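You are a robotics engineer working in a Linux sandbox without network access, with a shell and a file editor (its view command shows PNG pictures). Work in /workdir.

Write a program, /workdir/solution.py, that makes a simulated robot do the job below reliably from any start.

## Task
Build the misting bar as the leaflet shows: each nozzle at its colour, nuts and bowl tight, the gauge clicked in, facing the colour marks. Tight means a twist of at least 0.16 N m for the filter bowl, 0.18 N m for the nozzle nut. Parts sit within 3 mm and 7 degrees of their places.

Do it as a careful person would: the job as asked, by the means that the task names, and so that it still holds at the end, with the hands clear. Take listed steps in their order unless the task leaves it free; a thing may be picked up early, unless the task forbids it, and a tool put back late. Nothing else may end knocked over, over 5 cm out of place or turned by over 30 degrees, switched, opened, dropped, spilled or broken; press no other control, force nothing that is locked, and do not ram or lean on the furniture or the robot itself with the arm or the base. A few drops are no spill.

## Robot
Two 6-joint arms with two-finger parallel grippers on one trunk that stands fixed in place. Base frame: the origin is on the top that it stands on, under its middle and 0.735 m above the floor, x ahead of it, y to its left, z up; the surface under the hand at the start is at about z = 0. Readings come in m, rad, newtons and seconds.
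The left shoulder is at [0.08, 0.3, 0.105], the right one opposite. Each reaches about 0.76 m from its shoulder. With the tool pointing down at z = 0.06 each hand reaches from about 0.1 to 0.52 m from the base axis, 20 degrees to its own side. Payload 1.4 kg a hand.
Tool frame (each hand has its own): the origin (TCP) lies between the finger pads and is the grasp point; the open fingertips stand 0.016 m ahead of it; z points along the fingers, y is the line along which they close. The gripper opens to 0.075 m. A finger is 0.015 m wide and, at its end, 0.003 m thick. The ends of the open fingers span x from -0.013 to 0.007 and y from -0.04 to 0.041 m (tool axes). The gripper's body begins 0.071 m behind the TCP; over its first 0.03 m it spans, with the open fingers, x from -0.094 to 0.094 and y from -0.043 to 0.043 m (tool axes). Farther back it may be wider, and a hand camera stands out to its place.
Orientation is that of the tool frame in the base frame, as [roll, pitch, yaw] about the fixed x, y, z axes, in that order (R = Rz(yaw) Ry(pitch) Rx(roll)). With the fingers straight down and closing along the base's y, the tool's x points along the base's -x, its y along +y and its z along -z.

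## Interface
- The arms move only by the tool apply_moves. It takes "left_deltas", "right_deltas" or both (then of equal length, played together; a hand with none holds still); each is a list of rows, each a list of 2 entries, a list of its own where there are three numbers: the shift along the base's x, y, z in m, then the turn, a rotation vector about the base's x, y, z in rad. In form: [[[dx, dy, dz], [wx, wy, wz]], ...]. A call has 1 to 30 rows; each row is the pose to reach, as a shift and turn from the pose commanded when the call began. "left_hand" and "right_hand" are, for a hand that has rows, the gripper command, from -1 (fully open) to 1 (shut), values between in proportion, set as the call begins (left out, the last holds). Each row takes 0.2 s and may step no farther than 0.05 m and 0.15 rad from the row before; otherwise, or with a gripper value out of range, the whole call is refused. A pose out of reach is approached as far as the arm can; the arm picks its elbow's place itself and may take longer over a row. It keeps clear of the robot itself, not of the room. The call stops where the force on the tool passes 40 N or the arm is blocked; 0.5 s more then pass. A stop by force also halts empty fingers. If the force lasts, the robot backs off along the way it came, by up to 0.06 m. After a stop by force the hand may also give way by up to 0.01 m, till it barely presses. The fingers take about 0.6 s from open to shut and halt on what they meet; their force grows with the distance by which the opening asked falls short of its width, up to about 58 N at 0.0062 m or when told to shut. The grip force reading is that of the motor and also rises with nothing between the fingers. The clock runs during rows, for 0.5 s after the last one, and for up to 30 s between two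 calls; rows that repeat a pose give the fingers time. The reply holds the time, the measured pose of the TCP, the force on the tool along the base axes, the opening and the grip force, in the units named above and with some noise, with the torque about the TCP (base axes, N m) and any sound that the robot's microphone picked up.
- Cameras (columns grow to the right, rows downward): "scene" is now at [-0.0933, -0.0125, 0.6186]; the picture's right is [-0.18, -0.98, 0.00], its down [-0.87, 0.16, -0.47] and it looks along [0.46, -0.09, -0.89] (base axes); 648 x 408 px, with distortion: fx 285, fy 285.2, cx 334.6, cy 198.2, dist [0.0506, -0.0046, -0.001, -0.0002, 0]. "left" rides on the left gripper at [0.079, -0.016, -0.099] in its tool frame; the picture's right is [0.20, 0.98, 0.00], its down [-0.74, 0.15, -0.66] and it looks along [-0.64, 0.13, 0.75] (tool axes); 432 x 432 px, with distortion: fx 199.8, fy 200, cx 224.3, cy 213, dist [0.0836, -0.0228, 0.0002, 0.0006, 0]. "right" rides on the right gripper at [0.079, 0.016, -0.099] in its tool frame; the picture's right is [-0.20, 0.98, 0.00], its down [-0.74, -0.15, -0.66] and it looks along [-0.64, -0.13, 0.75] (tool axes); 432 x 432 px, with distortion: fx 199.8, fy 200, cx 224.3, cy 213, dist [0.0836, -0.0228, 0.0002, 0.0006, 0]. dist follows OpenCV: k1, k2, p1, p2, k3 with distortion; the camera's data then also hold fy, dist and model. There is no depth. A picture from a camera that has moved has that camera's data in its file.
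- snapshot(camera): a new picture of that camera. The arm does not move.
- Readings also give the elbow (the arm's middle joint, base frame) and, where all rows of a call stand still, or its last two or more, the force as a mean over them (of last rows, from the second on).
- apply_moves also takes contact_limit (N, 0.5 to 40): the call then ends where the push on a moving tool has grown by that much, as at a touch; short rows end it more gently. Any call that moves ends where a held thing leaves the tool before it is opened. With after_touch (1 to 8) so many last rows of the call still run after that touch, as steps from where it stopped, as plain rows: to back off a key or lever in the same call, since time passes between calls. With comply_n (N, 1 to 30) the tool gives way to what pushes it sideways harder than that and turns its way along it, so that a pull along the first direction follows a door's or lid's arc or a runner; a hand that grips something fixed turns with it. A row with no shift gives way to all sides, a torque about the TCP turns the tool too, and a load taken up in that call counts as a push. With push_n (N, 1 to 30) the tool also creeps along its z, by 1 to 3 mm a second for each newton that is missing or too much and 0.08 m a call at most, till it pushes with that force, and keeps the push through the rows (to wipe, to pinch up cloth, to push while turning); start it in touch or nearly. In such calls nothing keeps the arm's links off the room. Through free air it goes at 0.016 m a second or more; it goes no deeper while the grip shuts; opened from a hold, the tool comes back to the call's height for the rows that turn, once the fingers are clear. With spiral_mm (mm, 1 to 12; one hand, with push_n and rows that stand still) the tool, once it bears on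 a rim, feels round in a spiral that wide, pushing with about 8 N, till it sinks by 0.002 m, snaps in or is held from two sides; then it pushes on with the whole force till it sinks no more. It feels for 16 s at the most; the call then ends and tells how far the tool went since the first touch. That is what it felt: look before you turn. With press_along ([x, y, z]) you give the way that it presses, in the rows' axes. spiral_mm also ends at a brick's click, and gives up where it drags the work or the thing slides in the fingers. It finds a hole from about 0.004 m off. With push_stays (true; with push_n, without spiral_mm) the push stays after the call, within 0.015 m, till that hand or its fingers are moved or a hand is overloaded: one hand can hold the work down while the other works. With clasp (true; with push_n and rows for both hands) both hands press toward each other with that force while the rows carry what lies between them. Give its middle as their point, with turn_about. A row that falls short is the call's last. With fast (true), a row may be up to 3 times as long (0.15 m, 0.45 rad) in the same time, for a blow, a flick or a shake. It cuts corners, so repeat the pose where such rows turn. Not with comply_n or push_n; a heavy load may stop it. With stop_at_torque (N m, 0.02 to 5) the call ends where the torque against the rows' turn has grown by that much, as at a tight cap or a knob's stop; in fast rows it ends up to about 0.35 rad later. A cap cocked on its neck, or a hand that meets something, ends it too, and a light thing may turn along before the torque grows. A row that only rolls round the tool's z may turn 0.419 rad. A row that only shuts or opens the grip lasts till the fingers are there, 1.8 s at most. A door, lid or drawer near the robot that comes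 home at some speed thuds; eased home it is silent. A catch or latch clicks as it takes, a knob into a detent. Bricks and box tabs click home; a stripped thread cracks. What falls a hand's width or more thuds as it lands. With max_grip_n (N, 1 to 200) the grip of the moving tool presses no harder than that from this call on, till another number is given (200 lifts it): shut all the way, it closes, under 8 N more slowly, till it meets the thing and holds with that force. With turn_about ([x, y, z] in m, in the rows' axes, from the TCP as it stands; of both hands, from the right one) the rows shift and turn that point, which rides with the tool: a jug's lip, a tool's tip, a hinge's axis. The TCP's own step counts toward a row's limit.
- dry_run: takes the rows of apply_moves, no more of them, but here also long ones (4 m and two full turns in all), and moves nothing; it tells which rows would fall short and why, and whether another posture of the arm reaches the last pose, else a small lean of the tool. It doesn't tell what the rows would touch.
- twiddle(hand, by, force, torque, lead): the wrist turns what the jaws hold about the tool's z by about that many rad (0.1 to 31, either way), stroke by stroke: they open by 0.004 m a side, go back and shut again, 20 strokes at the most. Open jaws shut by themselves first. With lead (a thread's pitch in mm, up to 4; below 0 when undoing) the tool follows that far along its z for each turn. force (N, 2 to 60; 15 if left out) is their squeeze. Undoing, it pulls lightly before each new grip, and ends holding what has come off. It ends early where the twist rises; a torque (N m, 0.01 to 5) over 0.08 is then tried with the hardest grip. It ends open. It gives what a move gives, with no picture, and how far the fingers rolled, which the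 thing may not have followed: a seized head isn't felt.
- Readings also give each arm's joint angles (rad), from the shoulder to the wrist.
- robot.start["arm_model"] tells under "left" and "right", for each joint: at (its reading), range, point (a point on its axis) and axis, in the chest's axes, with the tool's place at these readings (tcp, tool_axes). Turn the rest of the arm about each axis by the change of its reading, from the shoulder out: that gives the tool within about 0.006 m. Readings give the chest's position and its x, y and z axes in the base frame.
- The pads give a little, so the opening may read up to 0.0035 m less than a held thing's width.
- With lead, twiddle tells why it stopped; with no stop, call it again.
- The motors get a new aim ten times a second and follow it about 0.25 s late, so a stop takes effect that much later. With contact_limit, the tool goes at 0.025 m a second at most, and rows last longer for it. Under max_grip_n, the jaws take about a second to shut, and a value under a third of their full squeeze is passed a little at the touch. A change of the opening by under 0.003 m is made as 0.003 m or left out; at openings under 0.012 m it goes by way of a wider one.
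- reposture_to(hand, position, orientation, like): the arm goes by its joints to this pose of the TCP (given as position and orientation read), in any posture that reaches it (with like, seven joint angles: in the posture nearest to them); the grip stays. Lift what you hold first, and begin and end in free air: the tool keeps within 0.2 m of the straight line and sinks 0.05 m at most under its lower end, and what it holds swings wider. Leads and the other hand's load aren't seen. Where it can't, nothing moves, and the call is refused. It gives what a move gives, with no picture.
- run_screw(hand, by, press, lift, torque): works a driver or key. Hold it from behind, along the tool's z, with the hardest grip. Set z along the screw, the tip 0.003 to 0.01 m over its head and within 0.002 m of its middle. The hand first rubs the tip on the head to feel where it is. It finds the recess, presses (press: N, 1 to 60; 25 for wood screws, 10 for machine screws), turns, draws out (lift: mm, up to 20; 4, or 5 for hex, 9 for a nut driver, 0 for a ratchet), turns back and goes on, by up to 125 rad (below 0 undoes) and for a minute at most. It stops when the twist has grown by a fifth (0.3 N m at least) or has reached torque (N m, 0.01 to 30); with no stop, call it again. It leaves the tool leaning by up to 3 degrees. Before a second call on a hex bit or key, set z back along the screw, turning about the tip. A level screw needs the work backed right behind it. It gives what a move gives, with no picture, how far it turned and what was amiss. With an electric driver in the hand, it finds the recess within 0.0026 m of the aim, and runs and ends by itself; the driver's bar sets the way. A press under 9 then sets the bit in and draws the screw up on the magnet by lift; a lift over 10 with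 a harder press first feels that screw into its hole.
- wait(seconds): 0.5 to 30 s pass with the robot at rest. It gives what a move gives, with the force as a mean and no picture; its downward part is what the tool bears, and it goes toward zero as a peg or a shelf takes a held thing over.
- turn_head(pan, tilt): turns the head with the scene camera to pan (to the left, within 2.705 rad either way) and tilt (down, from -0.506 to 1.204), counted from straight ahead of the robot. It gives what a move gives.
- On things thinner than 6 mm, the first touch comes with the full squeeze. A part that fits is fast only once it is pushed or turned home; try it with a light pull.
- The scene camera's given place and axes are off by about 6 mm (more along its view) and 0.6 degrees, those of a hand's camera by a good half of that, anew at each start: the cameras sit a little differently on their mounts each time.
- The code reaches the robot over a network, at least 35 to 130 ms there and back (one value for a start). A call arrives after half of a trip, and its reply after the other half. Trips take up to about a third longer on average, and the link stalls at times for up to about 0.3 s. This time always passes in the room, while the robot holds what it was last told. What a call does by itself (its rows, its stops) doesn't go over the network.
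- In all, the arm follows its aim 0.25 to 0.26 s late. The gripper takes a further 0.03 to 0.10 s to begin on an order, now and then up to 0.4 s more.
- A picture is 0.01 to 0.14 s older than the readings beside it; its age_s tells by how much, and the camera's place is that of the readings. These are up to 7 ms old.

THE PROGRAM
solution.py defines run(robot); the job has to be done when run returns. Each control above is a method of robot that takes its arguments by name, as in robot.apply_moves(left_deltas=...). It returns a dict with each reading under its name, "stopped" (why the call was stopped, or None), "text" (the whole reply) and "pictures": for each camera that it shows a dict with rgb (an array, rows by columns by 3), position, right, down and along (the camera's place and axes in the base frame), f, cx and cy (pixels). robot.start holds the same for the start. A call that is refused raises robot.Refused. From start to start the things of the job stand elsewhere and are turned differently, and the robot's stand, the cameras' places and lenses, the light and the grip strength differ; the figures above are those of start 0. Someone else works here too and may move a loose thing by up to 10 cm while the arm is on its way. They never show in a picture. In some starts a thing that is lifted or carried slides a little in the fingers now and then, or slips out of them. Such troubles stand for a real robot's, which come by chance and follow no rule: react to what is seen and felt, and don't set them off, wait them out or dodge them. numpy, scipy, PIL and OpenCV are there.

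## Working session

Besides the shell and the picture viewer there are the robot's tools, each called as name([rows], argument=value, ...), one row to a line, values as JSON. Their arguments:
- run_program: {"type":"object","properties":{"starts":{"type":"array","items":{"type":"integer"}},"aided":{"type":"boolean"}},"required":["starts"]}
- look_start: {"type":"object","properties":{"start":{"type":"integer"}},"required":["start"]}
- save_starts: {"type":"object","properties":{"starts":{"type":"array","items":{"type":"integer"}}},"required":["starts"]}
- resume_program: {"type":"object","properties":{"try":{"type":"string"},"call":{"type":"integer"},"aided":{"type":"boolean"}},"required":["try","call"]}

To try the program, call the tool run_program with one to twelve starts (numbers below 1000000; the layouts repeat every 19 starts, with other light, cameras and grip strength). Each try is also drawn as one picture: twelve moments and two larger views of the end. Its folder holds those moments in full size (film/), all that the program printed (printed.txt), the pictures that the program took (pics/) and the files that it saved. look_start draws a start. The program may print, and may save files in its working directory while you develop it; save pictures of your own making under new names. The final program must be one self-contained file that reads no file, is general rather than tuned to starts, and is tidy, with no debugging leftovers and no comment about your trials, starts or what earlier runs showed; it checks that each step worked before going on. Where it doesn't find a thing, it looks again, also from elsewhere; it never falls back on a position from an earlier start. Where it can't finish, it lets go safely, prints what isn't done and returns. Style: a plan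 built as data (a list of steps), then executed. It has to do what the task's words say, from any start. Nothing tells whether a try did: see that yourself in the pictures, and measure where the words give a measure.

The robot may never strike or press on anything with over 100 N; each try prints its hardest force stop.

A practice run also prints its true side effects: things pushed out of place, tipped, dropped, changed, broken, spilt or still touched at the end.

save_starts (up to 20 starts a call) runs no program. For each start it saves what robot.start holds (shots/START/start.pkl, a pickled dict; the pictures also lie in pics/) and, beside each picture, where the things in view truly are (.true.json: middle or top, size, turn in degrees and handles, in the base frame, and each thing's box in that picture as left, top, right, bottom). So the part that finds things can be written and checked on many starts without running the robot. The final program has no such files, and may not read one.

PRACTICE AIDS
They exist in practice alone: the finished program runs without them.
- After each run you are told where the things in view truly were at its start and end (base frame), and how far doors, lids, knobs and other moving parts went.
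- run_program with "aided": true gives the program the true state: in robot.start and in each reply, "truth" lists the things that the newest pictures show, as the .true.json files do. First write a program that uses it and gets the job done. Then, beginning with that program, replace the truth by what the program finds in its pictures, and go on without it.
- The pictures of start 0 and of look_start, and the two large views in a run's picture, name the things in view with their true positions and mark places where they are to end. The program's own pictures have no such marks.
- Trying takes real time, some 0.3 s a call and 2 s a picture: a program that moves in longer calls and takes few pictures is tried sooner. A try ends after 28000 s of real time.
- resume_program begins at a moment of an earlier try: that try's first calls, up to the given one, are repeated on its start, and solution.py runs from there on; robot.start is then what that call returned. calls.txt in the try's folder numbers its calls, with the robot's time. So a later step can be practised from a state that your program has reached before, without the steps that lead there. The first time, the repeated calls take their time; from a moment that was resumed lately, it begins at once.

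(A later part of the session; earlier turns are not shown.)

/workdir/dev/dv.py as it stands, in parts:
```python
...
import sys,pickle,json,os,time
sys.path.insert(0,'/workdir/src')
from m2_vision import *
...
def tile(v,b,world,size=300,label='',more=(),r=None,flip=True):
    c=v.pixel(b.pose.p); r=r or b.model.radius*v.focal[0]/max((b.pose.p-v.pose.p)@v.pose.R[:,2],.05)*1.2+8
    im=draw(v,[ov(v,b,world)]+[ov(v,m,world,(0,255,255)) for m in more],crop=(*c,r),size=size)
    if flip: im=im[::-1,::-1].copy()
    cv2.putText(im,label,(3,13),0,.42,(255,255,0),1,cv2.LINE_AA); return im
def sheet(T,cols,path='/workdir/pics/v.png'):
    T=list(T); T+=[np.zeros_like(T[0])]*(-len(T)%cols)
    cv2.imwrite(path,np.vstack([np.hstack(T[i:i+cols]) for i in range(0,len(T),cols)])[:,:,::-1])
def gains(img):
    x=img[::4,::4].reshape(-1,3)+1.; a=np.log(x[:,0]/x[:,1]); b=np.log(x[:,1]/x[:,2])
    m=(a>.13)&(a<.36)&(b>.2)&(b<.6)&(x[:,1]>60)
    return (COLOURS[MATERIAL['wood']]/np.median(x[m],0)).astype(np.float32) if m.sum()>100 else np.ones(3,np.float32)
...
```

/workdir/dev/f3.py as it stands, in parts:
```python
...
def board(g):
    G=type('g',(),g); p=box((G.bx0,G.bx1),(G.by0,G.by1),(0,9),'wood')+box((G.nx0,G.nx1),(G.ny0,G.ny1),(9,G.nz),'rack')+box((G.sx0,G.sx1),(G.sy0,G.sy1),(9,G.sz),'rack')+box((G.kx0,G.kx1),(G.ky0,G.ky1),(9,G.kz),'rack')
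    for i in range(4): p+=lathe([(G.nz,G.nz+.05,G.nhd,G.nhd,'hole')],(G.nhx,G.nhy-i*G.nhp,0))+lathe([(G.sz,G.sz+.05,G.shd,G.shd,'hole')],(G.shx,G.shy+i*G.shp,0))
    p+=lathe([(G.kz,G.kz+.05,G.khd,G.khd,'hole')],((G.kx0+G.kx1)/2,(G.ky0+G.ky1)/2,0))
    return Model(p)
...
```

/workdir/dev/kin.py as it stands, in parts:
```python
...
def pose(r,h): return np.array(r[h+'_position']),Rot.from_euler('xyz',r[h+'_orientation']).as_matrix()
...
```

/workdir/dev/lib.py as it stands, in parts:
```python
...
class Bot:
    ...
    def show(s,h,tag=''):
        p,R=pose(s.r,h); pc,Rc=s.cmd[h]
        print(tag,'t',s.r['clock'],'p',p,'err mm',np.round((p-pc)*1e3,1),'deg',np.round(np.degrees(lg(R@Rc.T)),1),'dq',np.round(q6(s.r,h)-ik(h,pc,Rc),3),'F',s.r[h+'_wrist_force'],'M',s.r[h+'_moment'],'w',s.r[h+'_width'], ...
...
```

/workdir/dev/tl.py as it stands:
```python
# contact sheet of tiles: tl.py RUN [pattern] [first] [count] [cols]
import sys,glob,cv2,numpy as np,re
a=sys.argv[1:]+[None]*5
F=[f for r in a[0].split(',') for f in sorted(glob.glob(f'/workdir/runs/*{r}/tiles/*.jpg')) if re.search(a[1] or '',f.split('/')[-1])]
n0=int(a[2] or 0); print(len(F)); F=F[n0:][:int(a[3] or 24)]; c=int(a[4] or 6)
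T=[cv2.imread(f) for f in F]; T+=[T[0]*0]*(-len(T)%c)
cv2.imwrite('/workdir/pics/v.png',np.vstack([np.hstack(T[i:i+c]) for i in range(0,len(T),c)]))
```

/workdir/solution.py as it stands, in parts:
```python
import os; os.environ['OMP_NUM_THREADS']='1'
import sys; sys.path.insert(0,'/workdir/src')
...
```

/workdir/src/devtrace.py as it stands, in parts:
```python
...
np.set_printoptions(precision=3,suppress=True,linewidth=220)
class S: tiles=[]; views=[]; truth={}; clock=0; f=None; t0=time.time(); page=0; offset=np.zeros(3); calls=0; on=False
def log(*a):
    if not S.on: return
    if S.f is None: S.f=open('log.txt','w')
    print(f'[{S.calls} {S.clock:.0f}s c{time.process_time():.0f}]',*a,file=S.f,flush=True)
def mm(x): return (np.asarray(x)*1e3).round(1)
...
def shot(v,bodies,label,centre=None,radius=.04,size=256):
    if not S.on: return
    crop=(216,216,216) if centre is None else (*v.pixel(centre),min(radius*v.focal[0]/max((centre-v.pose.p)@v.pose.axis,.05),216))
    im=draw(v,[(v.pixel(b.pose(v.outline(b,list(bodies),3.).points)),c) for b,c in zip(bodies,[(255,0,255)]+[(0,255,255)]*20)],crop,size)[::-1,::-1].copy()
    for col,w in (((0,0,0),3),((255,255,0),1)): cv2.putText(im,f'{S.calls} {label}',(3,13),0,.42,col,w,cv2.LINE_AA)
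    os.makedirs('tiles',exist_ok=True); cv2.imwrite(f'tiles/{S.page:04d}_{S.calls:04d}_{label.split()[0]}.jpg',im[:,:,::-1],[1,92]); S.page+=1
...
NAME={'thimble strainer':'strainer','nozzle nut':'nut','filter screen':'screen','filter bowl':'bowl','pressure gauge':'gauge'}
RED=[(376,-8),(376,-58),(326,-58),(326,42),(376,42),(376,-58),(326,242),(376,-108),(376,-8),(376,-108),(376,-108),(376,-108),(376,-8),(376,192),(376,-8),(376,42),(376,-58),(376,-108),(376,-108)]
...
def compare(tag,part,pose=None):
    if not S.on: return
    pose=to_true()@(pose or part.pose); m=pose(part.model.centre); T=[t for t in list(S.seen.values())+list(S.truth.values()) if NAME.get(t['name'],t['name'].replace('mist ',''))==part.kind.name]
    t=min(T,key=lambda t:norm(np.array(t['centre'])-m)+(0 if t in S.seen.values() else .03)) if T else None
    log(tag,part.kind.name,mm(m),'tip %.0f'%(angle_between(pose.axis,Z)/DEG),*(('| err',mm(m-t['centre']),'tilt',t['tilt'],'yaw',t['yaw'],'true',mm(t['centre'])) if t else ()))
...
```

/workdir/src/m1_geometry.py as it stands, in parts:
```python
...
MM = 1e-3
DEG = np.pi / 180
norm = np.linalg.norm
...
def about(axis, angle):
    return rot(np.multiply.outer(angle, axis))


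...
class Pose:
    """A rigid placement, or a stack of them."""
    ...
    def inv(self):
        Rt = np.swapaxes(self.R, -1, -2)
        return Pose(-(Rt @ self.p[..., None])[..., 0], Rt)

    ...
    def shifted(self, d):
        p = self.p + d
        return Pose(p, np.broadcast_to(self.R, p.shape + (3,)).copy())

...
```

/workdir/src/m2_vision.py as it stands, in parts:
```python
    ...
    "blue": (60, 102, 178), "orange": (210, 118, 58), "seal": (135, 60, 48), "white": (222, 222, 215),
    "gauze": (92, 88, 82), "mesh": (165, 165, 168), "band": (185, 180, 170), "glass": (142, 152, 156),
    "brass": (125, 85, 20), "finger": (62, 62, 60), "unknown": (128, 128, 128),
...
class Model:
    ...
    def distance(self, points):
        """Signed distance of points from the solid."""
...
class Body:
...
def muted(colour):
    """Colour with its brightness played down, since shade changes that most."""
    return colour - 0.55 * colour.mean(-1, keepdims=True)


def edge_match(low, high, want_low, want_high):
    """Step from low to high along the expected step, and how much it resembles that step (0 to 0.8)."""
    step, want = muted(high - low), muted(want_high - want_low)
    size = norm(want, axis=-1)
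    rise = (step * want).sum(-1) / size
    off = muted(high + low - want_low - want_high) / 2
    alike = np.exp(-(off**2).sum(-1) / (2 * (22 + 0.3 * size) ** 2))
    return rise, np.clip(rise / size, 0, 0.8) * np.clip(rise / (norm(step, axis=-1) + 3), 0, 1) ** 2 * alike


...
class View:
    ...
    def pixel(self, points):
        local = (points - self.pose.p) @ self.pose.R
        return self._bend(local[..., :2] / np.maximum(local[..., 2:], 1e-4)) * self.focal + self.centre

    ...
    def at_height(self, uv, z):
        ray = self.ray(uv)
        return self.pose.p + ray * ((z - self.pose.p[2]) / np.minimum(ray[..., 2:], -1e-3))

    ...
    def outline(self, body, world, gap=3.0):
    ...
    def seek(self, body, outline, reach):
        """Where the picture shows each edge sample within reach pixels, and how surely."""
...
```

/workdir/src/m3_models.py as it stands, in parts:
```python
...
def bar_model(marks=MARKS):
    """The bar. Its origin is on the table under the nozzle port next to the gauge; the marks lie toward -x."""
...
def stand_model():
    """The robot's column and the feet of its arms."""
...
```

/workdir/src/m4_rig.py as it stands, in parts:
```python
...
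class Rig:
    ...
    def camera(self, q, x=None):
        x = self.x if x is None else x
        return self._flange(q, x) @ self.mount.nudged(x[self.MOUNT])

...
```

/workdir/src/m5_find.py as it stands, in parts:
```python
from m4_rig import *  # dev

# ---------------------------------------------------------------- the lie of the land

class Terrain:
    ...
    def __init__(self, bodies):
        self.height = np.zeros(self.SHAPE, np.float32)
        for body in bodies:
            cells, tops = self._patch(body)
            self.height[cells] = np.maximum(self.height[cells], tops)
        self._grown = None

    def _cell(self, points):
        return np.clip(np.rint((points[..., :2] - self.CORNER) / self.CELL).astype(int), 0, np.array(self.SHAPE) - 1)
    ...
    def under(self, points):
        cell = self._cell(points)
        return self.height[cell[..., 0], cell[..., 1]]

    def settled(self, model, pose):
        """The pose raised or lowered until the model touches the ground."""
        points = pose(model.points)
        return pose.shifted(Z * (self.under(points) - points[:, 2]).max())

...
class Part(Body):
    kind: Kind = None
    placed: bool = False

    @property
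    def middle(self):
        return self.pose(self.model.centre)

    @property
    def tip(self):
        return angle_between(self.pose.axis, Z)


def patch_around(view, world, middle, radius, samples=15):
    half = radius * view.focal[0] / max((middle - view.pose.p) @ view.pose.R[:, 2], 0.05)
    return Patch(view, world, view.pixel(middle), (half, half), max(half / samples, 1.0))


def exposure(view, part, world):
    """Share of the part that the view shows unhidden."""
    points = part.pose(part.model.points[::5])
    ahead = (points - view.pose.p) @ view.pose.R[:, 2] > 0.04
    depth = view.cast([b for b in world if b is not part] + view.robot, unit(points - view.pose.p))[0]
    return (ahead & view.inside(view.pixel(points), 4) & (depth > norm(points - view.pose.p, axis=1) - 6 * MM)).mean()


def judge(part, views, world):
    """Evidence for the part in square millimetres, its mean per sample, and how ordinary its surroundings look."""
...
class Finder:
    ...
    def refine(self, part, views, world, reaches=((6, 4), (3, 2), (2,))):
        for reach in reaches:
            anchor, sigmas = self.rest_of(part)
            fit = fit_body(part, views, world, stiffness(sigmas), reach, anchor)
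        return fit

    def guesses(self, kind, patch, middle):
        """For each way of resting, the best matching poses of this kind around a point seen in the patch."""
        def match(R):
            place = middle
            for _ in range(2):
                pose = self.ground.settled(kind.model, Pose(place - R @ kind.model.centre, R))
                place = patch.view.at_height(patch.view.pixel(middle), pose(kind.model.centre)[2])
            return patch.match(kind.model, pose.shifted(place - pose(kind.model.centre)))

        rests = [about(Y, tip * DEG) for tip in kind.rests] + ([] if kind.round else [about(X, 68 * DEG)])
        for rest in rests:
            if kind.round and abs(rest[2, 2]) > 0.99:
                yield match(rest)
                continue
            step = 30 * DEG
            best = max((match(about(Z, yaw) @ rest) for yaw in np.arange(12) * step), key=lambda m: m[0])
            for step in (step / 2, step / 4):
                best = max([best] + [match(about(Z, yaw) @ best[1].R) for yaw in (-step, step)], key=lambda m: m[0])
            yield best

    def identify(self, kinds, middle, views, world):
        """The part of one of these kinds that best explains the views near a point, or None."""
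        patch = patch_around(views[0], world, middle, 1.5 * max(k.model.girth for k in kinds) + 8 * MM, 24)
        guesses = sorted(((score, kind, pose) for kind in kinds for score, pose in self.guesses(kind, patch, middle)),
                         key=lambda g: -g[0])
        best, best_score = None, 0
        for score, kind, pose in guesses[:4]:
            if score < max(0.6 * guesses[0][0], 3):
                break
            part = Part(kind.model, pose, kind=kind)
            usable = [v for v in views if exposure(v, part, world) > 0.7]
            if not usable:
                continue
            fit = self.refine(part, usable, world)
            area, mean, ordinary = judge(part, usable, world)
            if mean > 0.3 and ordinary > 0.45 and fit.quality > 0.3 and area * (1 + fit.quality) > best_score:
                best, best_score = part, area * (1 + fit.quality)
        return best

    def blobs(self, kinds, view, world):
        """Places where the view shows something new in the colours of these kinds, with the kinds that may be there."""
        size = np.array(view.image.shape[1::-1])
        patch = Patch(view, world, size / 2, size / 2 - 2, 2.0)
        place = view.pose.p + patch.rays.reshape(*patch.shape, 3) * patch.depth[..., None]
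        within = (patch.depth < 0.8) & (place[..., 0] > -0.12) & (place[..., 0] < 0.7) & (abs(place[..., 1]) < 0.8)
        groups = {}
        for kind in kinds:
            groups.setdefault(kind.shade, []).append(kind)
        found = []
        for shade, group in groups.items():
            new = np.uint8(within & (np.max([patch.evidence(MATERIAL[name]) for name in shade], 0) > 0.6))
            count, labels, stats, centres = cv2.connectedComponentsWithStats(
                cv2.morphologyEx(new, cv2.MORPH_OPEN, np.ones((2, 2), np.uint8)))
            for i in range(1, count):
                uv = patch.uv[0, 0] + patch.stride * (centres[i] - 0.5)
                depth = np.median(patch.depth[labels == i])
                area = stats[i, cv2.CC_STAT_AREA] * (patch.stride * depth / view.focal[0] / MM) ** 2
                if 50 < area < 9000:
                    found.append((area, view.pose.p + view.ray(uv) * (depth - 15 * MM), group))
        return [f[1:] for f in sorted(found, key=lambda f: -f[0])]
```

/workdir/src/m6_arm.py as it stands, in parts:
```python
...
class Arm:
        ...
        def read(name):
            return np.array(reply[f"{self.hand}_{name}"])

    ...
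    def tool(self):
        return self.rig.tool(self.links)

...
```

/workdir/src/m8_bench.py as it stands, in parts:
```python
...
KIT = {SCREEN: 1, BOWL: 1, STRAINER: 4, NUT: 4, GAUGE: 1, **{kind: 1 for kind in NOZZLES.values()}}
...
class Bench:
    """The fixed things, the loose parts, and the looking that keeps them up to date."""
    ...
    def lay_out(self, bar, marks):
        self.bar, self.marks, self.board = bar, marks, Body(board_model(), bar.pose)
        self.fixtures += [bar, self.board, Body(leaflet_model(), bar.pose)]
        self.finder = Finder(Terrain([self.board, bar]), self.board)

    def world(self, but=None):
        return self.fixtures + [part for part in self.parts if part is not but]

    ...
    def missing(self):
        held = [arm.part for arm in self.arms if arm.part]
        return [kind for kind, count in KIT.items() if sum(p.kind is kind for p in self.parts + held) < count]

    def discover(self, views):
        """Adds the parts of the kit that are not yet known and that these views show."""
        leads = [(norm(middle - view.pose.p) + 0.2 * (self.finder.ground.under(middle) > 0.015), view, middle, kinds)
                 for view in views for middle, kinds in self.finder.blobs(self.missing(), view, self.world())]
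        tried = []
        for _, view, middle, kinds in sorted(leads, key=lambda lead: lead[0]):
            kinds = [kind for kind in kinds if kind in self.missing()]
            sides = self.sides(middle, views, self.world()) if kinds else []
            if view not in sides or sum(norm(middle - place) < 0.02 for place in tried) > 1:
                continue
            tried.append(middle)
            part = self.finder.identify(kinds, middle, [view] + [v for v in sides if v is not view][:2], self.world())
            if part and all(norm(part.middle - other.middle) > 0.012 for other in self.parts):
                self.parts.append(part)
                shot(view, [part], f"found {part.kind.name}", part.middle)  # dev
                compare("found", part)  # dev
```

```bash
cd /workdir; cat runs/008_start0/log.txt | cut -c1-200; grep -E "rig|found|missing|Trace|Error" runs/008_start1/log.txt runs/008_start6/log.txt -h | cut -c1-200
```

```text
[0 0s c1] bar [375.5 -16.6  -0. ] [ 0.    -0.    -0.157] ('red', 'yellow', 'green', 'blue')
[3 4s c2] cal left 1 [0.1] 1
[5 8s c2] cal left 1 [0.4 0.4] 2
[7 14s c3] cal left 1 [1.2 0.9 1.3] 3
[9 17s c3] cal left 1 [1.2 1.2 2.3 1.6] 4
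[11 24s c4] cal left 1 [0.9 1.7 2.4 1.6 2.2] 5
[13 28s c4] cal left 1 [1.3 1.9 2.2 2.1 2.3 2.8] 6
[16 36s c5] cal left 1 [1.1 2.  2.1 2.2 2.6 3.  1.9] 7
[18 39s c5] cal left 1 [1.3 1.9 1.7 2.7 2.7 2.9 1.8 3. ] 8
[20 45s c6] cal left 1 [1.8 2.  2.  2.6 2.8 2.4 2.5 3.2 7. ] 9
[22 48s c6] cal left 1 [1.8 2.  2.  2.6 2.8 2.4 2.5 3.2 7. ] 10
[24 52s c6] cal left 1 [1.8 2.  2.  2.6 2.8 2.4 2.4 3.2 7. ] 11
[26 55s c7] cal left 1 [1.7 1.9 2.  2.8 2.8 2.4 2.4 3.1 7.4 1.9] 12
[28 59s c7] cal left 1 [1.5 1.5 2.2 3.2 2.9 3.  2.2 3.  8.  1.9 4.5] 13
[28 59s c10] cal left 13 [1.6 1.5 2.2 3.2 2.8 3.  2.2 3.  8.1 2.  4.6] 13
[28 59s c10] rig [ 0.885 -0.328 -1.171  0.041  2.516 -1.482] [  0.6 -11.8  -0.5   0.7   0.3  -4.5] [-0.3    0.045 -0.018] [-0.5  0.4 -1.5]
[31 65s c10] cal right 1 [0.1] 1
[34 71s c11] cal right 1 [0.4 0.4] 2
[36 77s c12] cal right 1 [0.5 0.4 0.3] 3
[38 83s c12] cal right 1 [1.2 1.5 1.8 5.6] 4
[40 87s c13] cal right 1 [1.1 1.7 1.5 5.4 1.3] 5
[42 91s c13] cal right 1 [1.5 1.8 3.  4.4 1.4 3.3] 6
[44 94s c13] cal right 1 [1.7 2.3 4.1 3.9 1.7 2.8 4. ] 7
[46 99s c14] cal right 1 [1.9 3.  4.7 3.6 1.7 2.5 3.7 1.9] 8
[48 103s c14] cal right 1 [1.9 3.  4.7 3.6 1.7 2.5 3.7 1.9] 9
[50 107s c15] cal right 1 [1.8 3.2 7.2 2.5 1.9 2.5 3.1 1.8 1.5] 10
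[52 110s c15] cal right 1 [1.8 3.2 7.2 2.5 1.9 2.5 3.1 1.8 1.5] 11
[52 110s c17] cal right 11 [1.6 3.3 7.2 2.6 1.9 2.4 3.1 1.9 1.3] 11
[52 110s c17] rig [-0.792 -0.287 -1.113  3.379 -1.905  1.209] [12.6 -9.1 -3.5  2.1 -0.7 -3.5] [ 0.133 -0.009  0.029] [-0.6 -0.  -2.5]
[52 110s c20] found blue nozzle [ 279.5 -302.3   24.1] tip 1 | err [ 0.5 -0.3 -0.9] tilt 0 yaw -166.0 true [ 279. -302.   25.]
[52 110s c21] found red nozzle [ 292.6 -364.    24.8] tip 0 | err [ 0.6  0.  -0.2] tilt 0 yaw 70.0 true [ 292. -364.   25.]
[52 110s c21] found nut [ 497.3 -319.1   18.5] tip 0 | err [ 0.3  0.9 -1.5] tilt 0 yaw 89.0 true [ 497. -320.   20.]
[52 110s c22] found nut [ 344.9 -374.4   19.1] tip 0 | err [ 0.9 -0.4 -0.9] tilt 0 yaw -100.0 true [ 344. -374.   20.]
[52 110s c22] found yellow nozzle [ 205.9 -284.2   16.9] tip 98 | err [-0.1 -0.2  0.9] tilt 99 yaw -66.0 true [ 206. -284.   16.]
[52 110s c23] found green nozzle [ 304.6 -405.9   25. ] tip 1 | err [0.6 0.1 0. ] tilt 0 yaw 21.0 true [ 304. -406.   25.]
[52 110s c23] found strainer [192.4 314.   19.9] tip 0 | err [-0.6 -0.  -0.1] tilt 0 yaw -158.0 true [193. 314.  20.]
[52 110s c24] found bowl [397.2 304.5  32. ] tip 93 | err [ 0.2  0.5 -1. ] tilt 93 yaw 38.0 true [397. 304.  33.]
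[52 110s c25] found nut [ 352.3 -256.9   19.8] tip 0 | err [ 0.3  0.1 -0.2] tilt 0 yaw 88.0 true [ 352. -257.   20.]
[52 110s c26] found gauge [463.2 256.2  47.8] tip 37 | err [-1.8  6.2  0.8] tilt 0 yaw -65.0 true [465. 250.  47.]
[52 110s c26] found strainer [168.4 201.7  11.1] tip 0 | err [ 0.4 -0.3  0.1] tilt 0 yaw -76.0 true [168. 202.  11.]
[52 110s c27] found nut [ 401.2 -297.6   19.5] tip 1 | err [ 0.2  0.4 -0.5] tilt 0 yaw 70.0 true [ 401. -298.   20.]
[52 110s c27] found strainer [202.5 199.3  19.3] tip 0 | err [ 0.5 -0.7 -0.7] tilt 0 yaw 98.0 true [202. 200.  20.]
[52 110s c28] found screen [222.7 117.5  34.9] tip 1 | err [ 0.7 -1.5 -1.1] tilt 0 yaw -11.0 true [222. 119.  36.]
[52 110s c29] found strainer [307.9 239.   19.7] tip 1 | err [ 0.9  0.  -0.3] tilt 0 yaw -88.0 true [307. 239.  20.]
[52 110s c29] missing []
[26 58s c9] rig [-0.612 -0.57  -0.544  2.447  2.138 -0.847] [-10.4 -10.2  -2.4  -0.5   5.    2. ] [ 0.003  0.302 -0.091] [-0.1  0.5 -1.3]
[29 64s c10] cal right 1 [0.2] 1
[32 72s c11] cal right 1 [0.7 0.6] 2
[34 75s c11] cal right 1 [1.6 1.3 1.4] 3
[36 81s c12] cal right 1 [2.2 0.8 1.9 1.7] 4
[38 84s c12] cal right 1 [1.8 1.  2.1 2.2 1.4] 5
[40 91s c13] cal right 1 [1.6 2.2 3.3 2.4 1.2 4. ] 6
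[42 95s c13] cal right 1 [1.5 3.2 4.3 3.1 1.8 3.5 4.5] 7
[44 101s c13] cal right 1 [1.5 3.3 4.3 3.1 1.8 3.5 4.4] 8
[46 105s c14] cal right 1 [1.7 3.6 4.6 2.9 2.1 3.7 4.2 7.3] 9
[49 114s c15] cal right 1 [1.7 3.5 4.9 2.4 1.9 3.6 4.2 7.4 3.1] 10
[51 118s c15] cal right 1 [1.6 4.  4.7 2.7 3.3 3.8 3.2 7.4 3.4 3.8] 11
[51 118s c17] cal right 11 [2.4 3.8 4.7 2.7 3.  3.5 3.4 7.3 3.3 4. ] 11
[51 118s c17] rig [ 1.362 -0.018 -0.85  -1.502  1.252  0.424] [-18.2  -4.1   1.    4.1   0.4  -8.3] [ 0.279  0.004 -0.023] [-0.8  0.5 -1.7]
[51 118s c21] found bowl [394.4 291.9  38. ] tip 2 | err [-0.6  1.9 -1. ] tilt 0 yaw -90.0 true [395. 290.  39.]
[51 118s c21] found nut [ 314.7 -360.4   18.7] tip 2 | err [ 0.7 -0.4 -1.3] tilt 0 yaw 100.0 true [ 314. -360.   20.]
[51 118s c22] found yellow nozzle [ 288.6 -314.2   24.5] tip 1 | err [ 0.6 -0.2 -0.5] tilt 0 yaw -131.0 true [ 288. -314.   25.]
[51 118s c22] found gauge [500.5 235.1  18.3] tip 91 | err [-0.5 -0.9 -0.7] tilt 90 yaw -90.0 true [501. 236.  19.]
[51 118s c23] found strainer [298.7 127.8  18.8] tip 0 | err [ 0.7 -0.2 -1.2] tilt 0 yaw 104.0 true [298. 128.  20.]
[51 118s c24] found nut [ 399.9 -364.8   19.3] tip 0 | err [ 0.9  0.2 -0.7] tilt 0 yaw 73.0 true [ 399. -365.   20.]
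[51 118s c24] found green nozzle [ 271.5 -483.5   24.4] tip 1 | err [ 0.5  0.5 -0.6] tilt 0 yaw 87.0 true [ 271. -484.   25.]
[51 118s c25] found strainer [270.  274.8  19.7] tip 0 | err [-0.   1.8 -0.3] tilt 0 yaw -15.0 true [270. 273.  20.]
[51 118s c25] found red nozzle [ 287.1 -403.    16.5] tip 99 | err [ 1.1 -0.   0.5] tilt 99 yaw -123.0 true [ 286. -403.   16.]
[51 118s c25] found strainer [320.3 294.6  18.8] tip 0 | err [ 0.3  1.6 -1.2] tilt 0 yaw 34.0 true [320. 293.  20.]
[51 118s c26] found strainer [183.9 129.5  10.7] tip 0 | err [-0.1  0.5 -0.3] tilt 0 yaw 55.0 true [184. 129.  11.]
[51 118s c26] found nut [ 368.1 -431.8   19.9] tip 0 | err [ 1.1  0.2 -0.1] tilt 0 yaw -166.0 true [ 367. -432.   20.]
[51 118s c27] found blue nozzle [ 222.8 -349.4   25.5] tip 1 | err [-0.2 -0.4  0.5] tilt 0 yaw -18.0 true [ 223. -349.   25.]
[51 118s c29] found nut [ 527.8 -424.3   15.6] tip 30 | err [-1.2  0.7 -0.4] tilt 30 yaw -60.0 true [ 529. -425.   16.]
[51 118s c31] missing ['screen']
[31 75s c10] rig [-0.469 -0.226 -0.802  0.561 -1.073 -0.493] [-8.8 -3.9 -1.   0.2 -0.5 -4.6] [-0.366 -0.191  0.031] [-0.6 -0.3 -1.4]
[35 87s c10] cal right 1 [0.] 1
[37 94s c11] cal right 1 [1.1 0.6] 2
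[40 102s c12] cal right 1 [2.5 1.  2.4] 3
[42 106s c12] cal right 1 [2.9 1.5 2.1 1.9] 4
[44 112s c13] cal right 1 [2.6 2.6 2.5 1.9 4.2] 5
[46 115s c13] cal right 1 [2.4 2.6 2.5 2.6 4.4 2. ] 6
[48 118s c14] cal right 1 [3.2 2.7 2.3 3.4 5.7 2.  4.2] 7
[50 125s c14] cal right 1 [3.2 2.7 2.3 3.4 5.7 2.  4.1] 8
[50 125s c15] cal right 8 [3.2 2.8 2.2 3.4 5.7 1.9 4. ] 8
[50 125s c15] rig [ 0.316 -0.261 -0.734  0.12   0.044  3.092] [-7.1 -7.  -2.5 -1.8 -2.7  0.5] [ 0.056 -0.07   0.083] [-0.  -0.2 -1.9]
[50 125s c19] found gauge [366.7 515.2  19.1] tip 92 | err [0.7 0.2 0.1] tilt 90 yaw 62.0 true [366. 515.  19.]
[50 125s c19] found green nozzle [ 244.5 -166.7   25.2] tip 0 | err [0.5 1.3 0.2] tilt 0 yaw -48.0 true [ 244. -168.   25.]
[50 125s c20] found nut [ 287.7 -167.9   19.3] tip 1 | err [ 0.7  0.1 -0.7] tilt 0 yaw -83.0 true [ 287. -168.   20.]
[50 125s c20] found nut [ 403.8 -140.3   18.4] tip 1 | err [ 0.8 -0.3 -1.6] tilt 0 yaw -169.0 true [ 403. -140.   20.]
[50 125s c21] found strainer [146.5 449.5  19.7] tip 0 | err [ 0.5 -0.5 -0.3] tilt 0 yaw -101.0 true [146. 450.  20.]
[50 125s c21] found strainer [103.2 439.3  10.7] tip 0 | err [ 0.2 -0.7 -0.3] tilt 0 yaw 2.0 true [103. 440.  11.]
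[50 125s c21] found strainer [158.5 565.2  20. ] tip 0 | err [0.5 0.2 0. ] tilt 0 yaw -123.0 true [158. 565.  20.]
[50 125s c22] found strainer [316.1 501.3  19. ] tip 0 | err [ 1.1  0.3 -1. ] tilt 0 yaw -81.0 true [315. 501.  20.]
[50 125s c23] found nut [308.5 -33.6  23.7] tip 97 | err [3.5 1.4 3.7] tilt 0 yaw -90.0 true [305. -35.  20.]
[50 125s c24] found red nozzle [245.4 -74.6  26.6] tip 0 | err [-0.6  0.4  1.6] tilt 0 yaw 59.0 true [246. -75.  25.]
[50 125s c24] found bowl [267.1 550.8  32.3] tip 94 | err [ 1.1  0.8 -0.7] tilt 93 yaw 0.0 true [266. 550.  33.]
[50 125s c24] found yellow nozzle [221.7   8.   32.7] tip 1 | err [4.7 5.  7.7] tilt 0 yaw -55.0 true [217.   3.  25.]
[50 125s c26] found nut [ 47.4 785.2  15.5] tip 27 | err [-314.6  786.2   -4.5] tilt 0 yaw -95.0 true [362.  -1.  20.]
[50 125s c27] found blue nozzle [195.4 -45.1  34.5] tip 1 | err [ 0.4 -0.1  1.5] tilt 0 yaw -90.0 true [195. -45.  33.]
[50 125s c27] missing ['screen']
```

```bash
cd /workdir && cat > dev/ld.py <<'E'
# load saved views of a run
import os; os.environ['OMP_NUM_THREADS']='1'
import sys,glob,pickle,re
sys.path.insert(0,'/workdir/src')
from m8_bench import *
import devtrace
from dv import tile,sheet,ov
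from dv import draw as drawv
KINDS={k.name:k for k in KIT}
def name(t): return NAME.get(t['name'],t['name'].replace('mist ',''))
def load(run,lo=0,hi=1e9,final=False):
    V=[]
    for f in sorted(glob.glob(f'/workdir/runs/*{run}/views/*.pkl')):
        n=int(f[-8:-4])
        if not lo<=n<=hi: continue
        v=pickle.load(open(f,'rb')); v.image=v.raw.astype(np.float32)*v.gains.astype(np.float32); v.n=n; V.append(v)
    s=int(run.split('start')[-1].split('_')[0])
    for v in V: v.to_world=v.board@Pose(np.r_[RED[s%19],0]*1e-3).inv
    if final:
        for v in V:
            w=[u for u in V if u.hand==v.hand][-1]; r=Rig(v.hand,v.mount); r.x=w.x; v.pose=r.camera(v.links); v.robot[0].pose=r.tool(v.links)
    return V
def bench(v,parts=False):
    b=Bench.__new__(Bench); b.arms=[]; b.parts=[]; b.fixtures=[Body(stand_model(),Pose())]; b._terrain=None,None
    b.lay_out(Body(bar_model(),v.board),MARKS); b.bar.pose=v.bar
    if parts: b.parts=[Part(KINDS[n].model,p,kind=KINDS[n],placed=pl) for n,p,pl in v.state]
    return b
def truths(V):
    T={}
    for v in V:
        for t in v.truth.values():
            if name(t) in KINDS: T[name(t),round(t['centre'][0],2),round(t['centre'][1],2)]=(KINDS[name(t)],v.to_world(np.array(t['centre'])),t)
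    return list(T.values())
E
cat > dev/g2.py <<'E'
from ld import *
T=[]
for run,kn in [('008_start1','screen'),('008_start6','screen'),('008_start0','gauge'),('008_start6','nut'),('008_start6','yellow nozzle')]:
    V=load(run,final=True); b=bench(V[0]); W=b.world()
    for k,c,t in truths(V):
        if k.name!=kn or (kn=='nut' and abs(t['centre'][1])>.05): continue
        sides=b.sides(c,V,W)[:4]
        R=about(Z,(t['yaw']+90)*DEG) if kn=='gauge' else np.eye(3)
        p=Part(k.model,Pose(c-R@k.model.centre,R),kind=k)
        for v in sides:
            q=Part(k.model,p.pose,kind=k); f=b.finder.refine(q,[v],W)
            T.append(tile(v,q,W,200,f'{f.quality:.2f} '+str(np.round(judge(q,[v],W)[1:],2))+' %.2f'%exposure(v,q,W),r=k.model.girth*1.6*200/norm(c-v.pose.p)*1.5))
        T+=[np.zeros((200,200,3),np.uint8)]*(-len(T)%4)
sheet(T,8)
E
cd dev && python3 g2.py
```

```text
(no output)
```

View /workdir/pics/v.png

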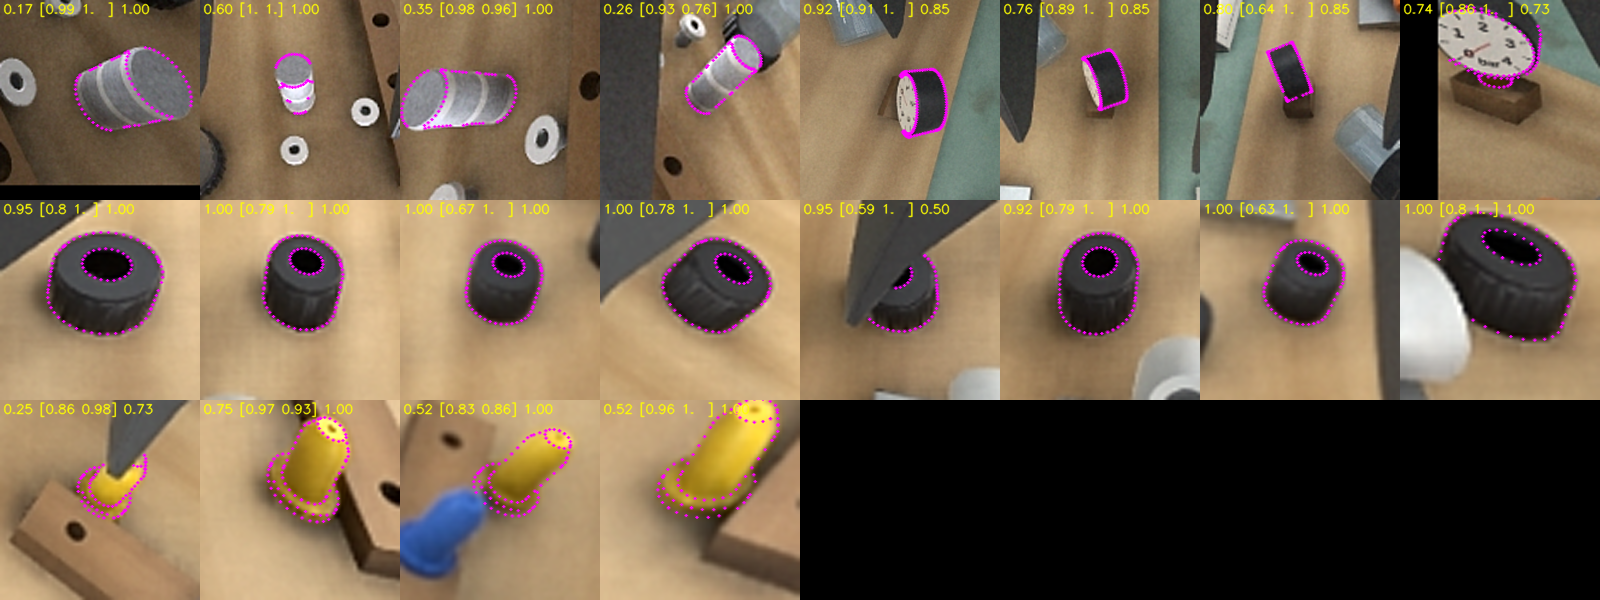

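```bash
cd /workdir && python3 - <<'E'
p='/workdir/src/m2_vision.py'; s=open(p).read()
s=s.replace('''    step, want = muted(high - low), muted(want_high - want_low)
    size = norm(want, axis=-1)
''','''    step, want = muted(high - low), muted(want_high - want_low)
    light = want.mean(-1, keepdims=True)
    leeway = 0.5 * norm(want - light, axis=-1, keepdims=True)
    want = want + np.clip(step.mean(-1, keepdims=True) - light, -leeway, leeway)
    size = norm(want, axis=-1)
''')
s=s.replace('"mesh": (165, 165, 168), "band": (185, 180, 170)','"mesh": (175, 175, 178), "band": (195, 190, 180)')
open(p,'w').write(s)
p='/workdir/src/m5_find.py'; s=open(p).read()
s=s.replace('''        self._grown = None

    def _cell''','''        self.core = cv2.erode(self.height, np.ones((3, 3), np.uint8))
        self._grown = None

    def _cell''')
s=s.replace("return self.height[cell[..., 0], cell[..., 1]]","return self.core[cell[..., 0], cell[..., 1]]")
a=s.index("    def guesses"); b=s.index("    def blobs")
s=s[:a]+'''    def guesses(self, kind, patch, middle):
        """For each way of resting, the best matching poses of this kind around a point seen in the patch."""
        view, centre = patch.view, kind.model.centre

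        def match(R, socket):
            if socket is not None:
                return patch.match(kind.model, Pose(socket, R))
            place = middle
            for _ in range(2):
                pose = self.ground.settled(kind.model, Pose(place - R @ centre, R))
                place = view.at_height(view.pixel(middle), pose(centre)[2])
            return patch.match(kind.model, pose.shifted(place - pose(centre)))

        rests = [(about(Y, tip * DEG), None) for tip in kind.rests] + [(about(X, 68 * DEG), None)] * (not kind.round)
        for socket in self.board.pose(np.reshape(kind.sockets, (-1, 3)) * MM):
            if norm(view.at_height(view.pixel(middle), socket[2] + centre[2]) - socket - centre) < 0.02:
                rests.append((np.eye(3), socket))
        for rest, socket in rests:
            if kind.round and abs(rest[2, 2]) > 0.99:
                yield match(rest, socket)
                continue
            step = 30 * DEG
            best = max((match(about(Z, yaw) @ rest, socket) for yaw in np.arange(12) * step), key=lambda m: m[0])
            for step in (step / 2, step / 4):
                best = max([best] + [match(about(Z, yaw) @ best[1].R, socket) for yaw in (-step, step)], key=lambda m: m[0])
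            yield best

    def appraise(self, part, views, world):
        """Fits the part to the views that show it. Returns its worth, and sets how sure it is."""
        usable = [view for view in views if exposure(view, part, world) > 0.65]
        part.sure = 0.0
        if not usable:
            return 0.0
        fit = self.refine(part, usable, world)
        area, mean, ordinary = judge(part, usable, world)
        part.sure = min(fit.quality / 0.5, mean / 0.45, ordinary / 0.7)
        log("   app", part.kind.name, mm(part.middle), round(part.tip / DEG), len(usable), np.round([area, mean, ordinary, fit.quality], 2)) if S.verbose else 0  # dev
        return max(area, 0) * fit.quality

    def identify(self, kinds, middle, views, world, reach=0.008):
        """The part of one of these kinds that best explains the views near a point, or None."""
        patch = patch_around(views[0], world, middle, 1.5 * max(k.model.girth for k in kinds) + reach, 24)
        guesses = sorted(((score, kind, pose) for kind in kinds for score, pose in self.guesses(kind, patch, middle)),
                         key=lambda g: -g[0])
        parts = [Part(kind.model, pose, kind=kind) for score, kind, pose in guesses[:6] if score > max(0.55 * guesses[0][0], 3)]
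        worths = [self.appraise(part, views, world) * (part.sure > 0.6) for part in parts]
        return parts[np.argmax(worths)] if any(worths) else None

'''+s[b:]
s=s.replace("    placed: bool = False\n","    placed: bool = False\n    sure: float = 0.0\n")
s=s.replace("from m4_rig import *  # dev\n","from m4_rig import *  # dev\nfrom devtrace import *  # dev\n")
open(p,'w').write(s)
p='/workdir/src/devtrace.py'; s=open(p).read()
s=s.replace("on=False","on=False; verbose=False")
open(p,'w').write(s)
p='/workdir/src/m8_bench.py'; s=open(p).read()
a=s.index("    def discover")
s=s[:a]+'''    def discover(self, views):
        """Adds the parts of the kit that are not yet known and that these views show. Returns the doubtful finds."""
        leads = [(norm(middle - view.pose.p) + 0.2 * (self.finder.ground.under(middle) > 0.015), view, middle, kinds)
                 for view in views for middle, kinds in self.finder.blobs(self.missing(), view, self.world())]
        tried, doubtful = [], []
        for _, view, middle, kinds in sorted(leads, key=lambda lead: lead[0]):
            kinds = [kind for kind in kinds if kind in self.missing()]
            if not kinds or sum(norm(middle - place) < 0.02 for place in tried) > 1:
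                continue
            sides = self.sides(middle, views, self.world())
            if view not in sides or any(part.model.distance(part.pose.inv(middle)[None])[0] < 0.004 for part in self.parts):
                continue
            tried.append(middle)
            part = self.finder.identify(kinds, middle, [view] + [v for v in sides if v is not view][:2], self.world())
            if part and all(norm(part.middle - other.middle) > 0.012 for other in self.parts):
                (self.parts if part.sure >= 1 else doubtful).append(part)
                shot(view, [part], f"found {part.kind.name} {part.sure:.2f}", part.middle)  # dev
                compare(f"found {part.sure:.2f}", part)  # dev
        return sorted((part for part in doubtful if part.kind in self.missing()), key=lambda part: -part.sure)
'''
open(p,'w').write(s)
E
cat > dev/g3.py <<'E'
from ld import *
for run in sys.argv[1:]:
    V=load(run,final=True,hi=62); b=bench(V[0]); TT=truths(V); t0=time.time(); D=b.discover(V); out=[]
    for p in b.parts+D:
        k,c,t=min([x for x in TT if x[0] is p.kind] or TT,key=lambda x:norm(x[1]-p.middle)); e=norm(c-p.middle); dt=p.tip/DEG-t['tilt']
        if e>.003 or abs(dt)>6 or p.sure<1.15: print('  ',p.kind.name,mm(p.middle),'sure %.2f'%p.sure,'err',mm(p.middle-c),round(p.tip/DEG),t['tilt'])
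    print(run,len(b.parts),'missing',[k.name for k in b.missing()],'t %.0f'%(time.time()-t0))
E
cd dev && python3 g3.py 008_start0 008_start1 008_start6
```

```text
   strainer [168.3 193.4  10.8] sure 1.09 err [ 0.3 -0.6 -0.2] 0 0
   screen [222.4 108.6  34.6] sure 1.06 err [ 0.6 -2.2 -1.4] 0 0
   strainer [202.5 191.   19.3] sure 0.93 err [ 0.5 -0.9 -0.7] 0 0
008_start0 14 missing ['strainer'] t 15
   yellow nozzle [ 276.4 -315.8   24.4] sure 1.03 err [ 0.4 -0.  -0.6] 1 0
   strainer [164.8 126.   10.6] sure 1.10 err [-0.1  0.5 -0.4] 0 0
   blue nozzle [ 211.5 -352.3   25.1] sure 1.02 err [-0.1 -0.5  0.1] 1 0
   green nozzle [ 261.4 -485.2   24.8] sure 0.92 err [-0.3  0.8 -0.2] 0 0
   green nozzle [ 261.4 -485.2   24.8] sure 0.92 err [-0.3  0.8 -0.2] 0 0
   bowl [373.3 290.9  38.4] sure 0.79 err [ 0.   1.  -0.6] 2 0
   bowl [372.7 291.8  37.9] sure 0.77 err [-0.6  1.9 -1.1] 2 0
008_start1 12 missing ['screen', 'bowl', 'green nozzle'] t 15
   yellow nozzle [207.9  -2.3  25.2] sure 1.09 err [ 0.4 -0.5  0.2] 0 0
   green nozzle [ 235.9 -171.2   25.3] sure 0.93 err [0.5 1.4 0.3] 0 0
   green nozzle [ 235.9 -171.2   25.3] sure 0.91 err [0.5 1.4 0.3] 0 0
   gauge [356.  513.4  18.6] sure 0.84 err [ 1.9  2.4 -0.4] 92 90
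   nut [298.5 -35.1  24.1] sure 0.81 err [2.7 4.2 4.1] 85 0
008_start6 11 missing ['screen', 'nut', 'gauge', 'green nozzle'] t 13
```

```bash
cd /workdir/dev && cat > g4.py <<'E'
from ld import *
T=[]; st={}
for run in sys.argv[1:]:
    V=load(run,final=True,hi=62); b=bench(V[0]); W=b.world()
    for k,c,t in truths(V):
        if t['tilt']>3: continue
        sides=b.sides(c,V,W)[:3]
        R=about(Z,(t['yaw']+90)*DEG) if k is GAUGE else np.eye(3)
        for v in sides:
            q=Part(k.model,Pose(c-R@k.model.centre,R),kind=k)
            if exposure(v,q,W)<.8: continue
            f=b.finder.refine(q,[v],W); o=v.outline(q,W,2.); e,w=v.seek(q,o,2); miss=((e-v.pixel(q.pose(o.points)))*o.normals).sum(1)
            st.setdefault(k.name,[]).append((f.quality,*judge(q,[v],W)[1:]))
            if f.quality<.5:
                uv=v.pixel(q.pose(o.points)); g=(w>.6)&(abs(miss)<1); r=k.model.girth*1.4*200/norm(c-v.pose.p)
                T.append(drawv(v,[(uv[g],(0,255,0)),(uv[~g&(w<=.6)],(255,0,0)),(uv[~g&(w>.6)],(0,0,255))],crop=(*v.pixel(c),r),size=260))
for k,x in st.items(): print(k,len(x),np.min(x,0).round(2),np.median(x,0).round(2))
sheet(T[:18],6)
E
python3 g4.py 008_start0 008_start1 008_start6
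```

```text
screen 6 [0.42 0.84 0.96] [0.64 0.97 1.  ]
strainer 31 [0.69 0.23 0.99] [0.8  0.91 1.  ]
red nozzle 6 [0.62 0.84 1.  ] [0.74 0.97 1.  ]
green nozzle 9 [0.53 0.88 0.65] [0.68 0.93 1.  ]
blue nozzle 9 [0.63 0.73 0.9 ] [0.74 0.85 1.  ]
gauge 3 [0.79 0.64 1.  ] [0.82 0.89 1.  ]
nut 29 [0.83 0.59 0.74] [0.99 0.73 1.  ]
yellow nozzle 5 [0.55 0.95 0.88] [0.79 0.97 0.96]
bowl 3 [0.34 0.76 1.  ] [0.37 0.81 1.  ]
```

View /workdir/pics/v.png

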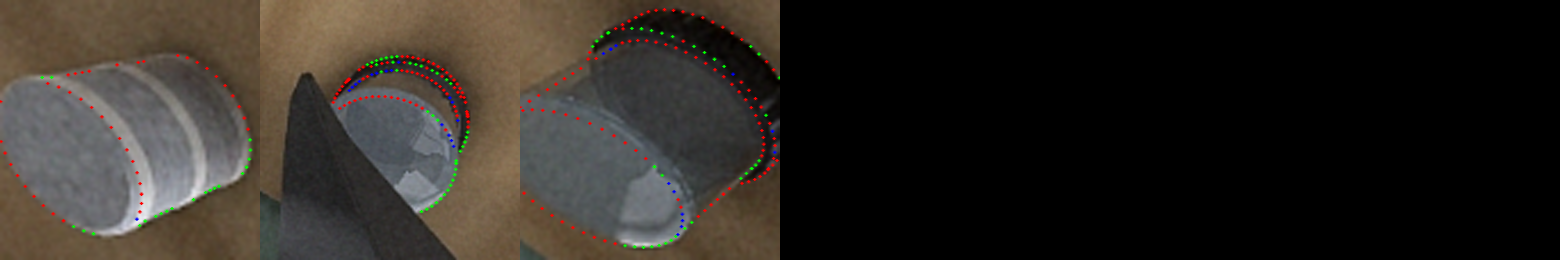

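```bash
cd /workdir && python3 - <<'E'
p='/workdir/src/m2_vision.py'; s=open(p).read()
s=s.replace('''    step, want = muted(high - low), muted(want_high - want_low)
    light = want.mean(-1, keepdims=True)
    leeway = 0.5 * norm(want - light, axis=-1, keepdims=True)
    want = want + np.clip(step.mean(-1, keepdims=True) - light, -leeway, leeway)
''','''    light = np.clip((low + high).sum(-1, keepdims=True) / (want_low + want_high).sum(-1, keepdims=True), 0.55, 1.15)
    step, want = muted(high - low), light * muted(want_high - want_low)
    grey = want.mean(-1, keepdims=True)
    leeway = 0.6 * norm(want - grey, axis=-1, keepdims=True)
    want = want + np.clip(step.mean(-1, keepdims=True) - grey, -leeway, leeway)
''').replace("off = muted(high + low - want_low - want_high) / 2","off = muted(high + low - light * (want_low + want_high)) / 2").replace("(22 + 0.3 * size)","(18 + 0.3 * size)")
open(p,'w').write(s)
p='/workdir/src/m5_find.py'; s=open(p).read()
s=s.replace("min(fit.quality / 0.5, mean / 0.45, ordinary / 0.7)","min(fit.quality / 0.5, mean / 0.35, ordinary / 0.55)")
open(p,'w').write(s)
E
cd dev; python3 g4.py 008_start0 008_start1 008_start6; sed -i 's/^for run in/S.on=S.verbose=bool(os.environ.get("V")); S.f=sys.stdout; import m8_bench; m8_bench.shot=m8_bench.compare=lambda *a,**k:0\nfor run in/' g3.py; python3 g3.py 008_start0 008_start1 008_start6; V=1 python3 g3.py 008_start6 | grep -E "app (nut|gauge)" | cut -c1-120 | head -40
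```

```text
screen 6 [0.64 0.85 0.96] [0.71 0.98 1.  ]
strainer 31 [0.74 0.24 0.99] [0.84 0.92 1.  ]
red nozzle 6 [0.68 0.84 1.  ] [0.76 0.97 1.  ]
green nozzle 9 [0.55 0.89 0.65] [0.72 0.93 1.  ]
blue nozzle 9 [0.64 0.73 0.9 ] [0.76 0.85 1.  ]
gauge 3 [0.8  0.64 1.  ] [0.84 0.89 1.  ]
nut 29 [0.82 0.59 0.74] [1.   0.73 1.  ]
yellow nozzle 5 [0.58 0.95 0.88] [0.79 0.97 0.96]
bowl 3 [0.52 0.76 1.  ] [0.57 0.81 1.  ]
   strainer [168.3 193.4  10.8] sure 1.13 err [ 0.3 -0.6 -0.2] 0 0
   strainer [202.5 191.   19.3] sure 1.06 err [ 0.4 -0.9 -0.7] 1 0
008_start0 15 missing [] t 10
   bowl [372.7 291.7  37.9] sure 1.09 err [-0.6  1.8 -1.1] 2 0
   yellow nozzle [ 276.4 -315.8   24.3] sure 1.06 err [ 0.4 -0.  -0.7] 1 0
   blue nozzle [ 211.5 -352.3   25.1] sure 1.13 err [-0.1 -0.5  0.1] 1 0
   green nozzle [ 261.5 -485.3   24.7] sure 0.94 err [-0.3  0.8 -0.3] 0 0
   green nozzle [ 261.5 -485.3   24.7] sure 0.94 err [-0.3  0.8 -0.3] 0 0
   screen [291.8 251.4  35. ] sure 0.84 err [-0.1  1.8 -1. ] 1 0
008_start1 13 missing ['screen', 'green nozzle'] t 13
   gauge [356.  513.3  18.6] sure 1.04 err [ 1.9  2.3 -0.4] 92 90
   green nozzle [ 235.8 -171.3   25.4] sure 1.02 err [0.5 1.3 0.4] 0 0
   red nozzle [237.9 -80.2  25. ] sure 1.02 err [ 1.  -0.6 -0. ] 0 0
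   nut [ 34.2 779.8  15.4] sure 0.82 err [-318.4  784.8   -4.6] 27 0
   nut [299.2 -37.6  23.8] sure 0.66 err [3.5 1.8 3.8] 97 0
008_start6 13 missing ['screen', 'nut'] t 12
[0 0s c3]    app gauge [356.  513.3  18.6] 92 3 [2117.73    0.71    0.99    0.52]
[0 0s c3]    app gauge [370.6 508.1  41.2] 0 3 [-419.26   -0.2     0.74    0.02]
[0 0s c3]    app gauge [355.8 515.2  25.5] 75 3 [311.16   0.13   0.86   0.14]
[0 0s c4]    app nut [359.9 505.8  24.4] 29 3 [1475.91    0.96    0.53    0.2 ]
[0 0s c4]    app nut [369.3 508.6  19.9] 173 3 [1293.62    0.96    0.44    0.09]
[0 0s c4]    app nut [366.5 507.3  23.6] 94 3 [1153.87    0.98    0.33    0.13]
[0 0s c4]    app nut [ 278.8 -172.8   23.2] 25 3 [1050.95    0.69    0.72    0.46]
[0 0s c4]    app nut [ 279.  -172.3   19.4] 1 3 [1273.51    0.67    0.85    0.89]
[0 0s c4]    app nut [ 278.7 -172.7   18.8] 174 3 [1183.15    0.65    0.86    0.51]
[0 0s c4]    app nut [ 278.9 -172.3   22.5] 96 3 [1103.78    0.56    0.86    0.29]
[0 0s c5]    app nut [ 395.  -144.2   18.4] 1 3 [832.04   0.7    1.     0.97]
[0 0s c5]    app nut [ 394.5 -144.6   22.4] 21 3 [762.35   0.67   0.99   0.42]
[0 0s c5]    app nut [ 393.8 -146.1   22.6] 101 3 [651.66   0.55   0.99   0.32]
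[0 0s c5]    app nut [ 394.6 -144.4   17.3] 174 3 [854.49   0.73   1.     0.57]
[0 0s c7]    app nut [299.2 -37.6  23.8] 97 3 [642.4    0.72   0.94   0.33]
[0 0s c7]    app nut [304.5 -33.2  24.7] 30 3 [251.61   0.22   0.9    0.1 ]
[0 0s c8]    app nut [304.4 -40.2  19. ] 179 3 [315.52   0.28   0.89   0.16]
[0 0s c8]    app nut [304.1 -41.2  18.7] 0 3 [317.87   0.28   0.89   0.19]
[0 0s c9]    app nut [296.7 -36.9  22.7] 11 3 [825.16   0.7    1.     0.65]
[0 0s c9]    app nut [296.4 -39.3  18.8] 0 3 [888.67   0.74   1.     0.89]
[0 0s c9]    app nut [296.3 -39.   17.5] 175 3 [880.39   0.73   1.     0.55]
[0 0s c9]    app nut [297.  -35.2  23.2] 91 3 [748.72   0.62   0.99   0.44]
[0 0s c10]    app nut [311.2 364.4  94.2] 85 3 [-12.57  -0.02   0.99   0.21]
[0 0s c11]    app nut [563.1 779.5  14.5] 90 1 [1676.75    0.8     0.92    0.18]
[0 0s c11]    app nut [562.3 779.1  15.6] 28 1 [1630.64    0.79    0.94    0.21]
[0 0s c11]    app nut [563.7 785.8  10. ] 0 1 [1582.33    0.8     0.96    0.25]
[0 0s c11]    app nut [563.  784.3  10. ] 179 1 [1376.24    0.7     0.96    0.2 ]
[0 0s c12]    app nut [ 34.2 779.8  15.4] 27 1 [345.04   0.39   1.     0.41]
[0 0s c12]    app nut [ 34.2 782.5  14.6] 90 1 [333.01   0.36   1.     0.4 ]
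[0 0s c12]    app nut [ 29.5 790.1  10. ] 0 1 [250.14   0.24   1.     0.3 ]Traceback (most recent call last):
  File "/workdir/dev/g4.py", line 18, in <module>
    sheet(T[:18],6)
    ~~~~~^^^^^^^^^^
  File "/workdir/dev/dv.py", line 22, in sheet
    T=list(T); T+=[np.zeros_like(T[0])]*(-len(T)%cols)
                                 ~^^^
IndexError: list index out of range
```

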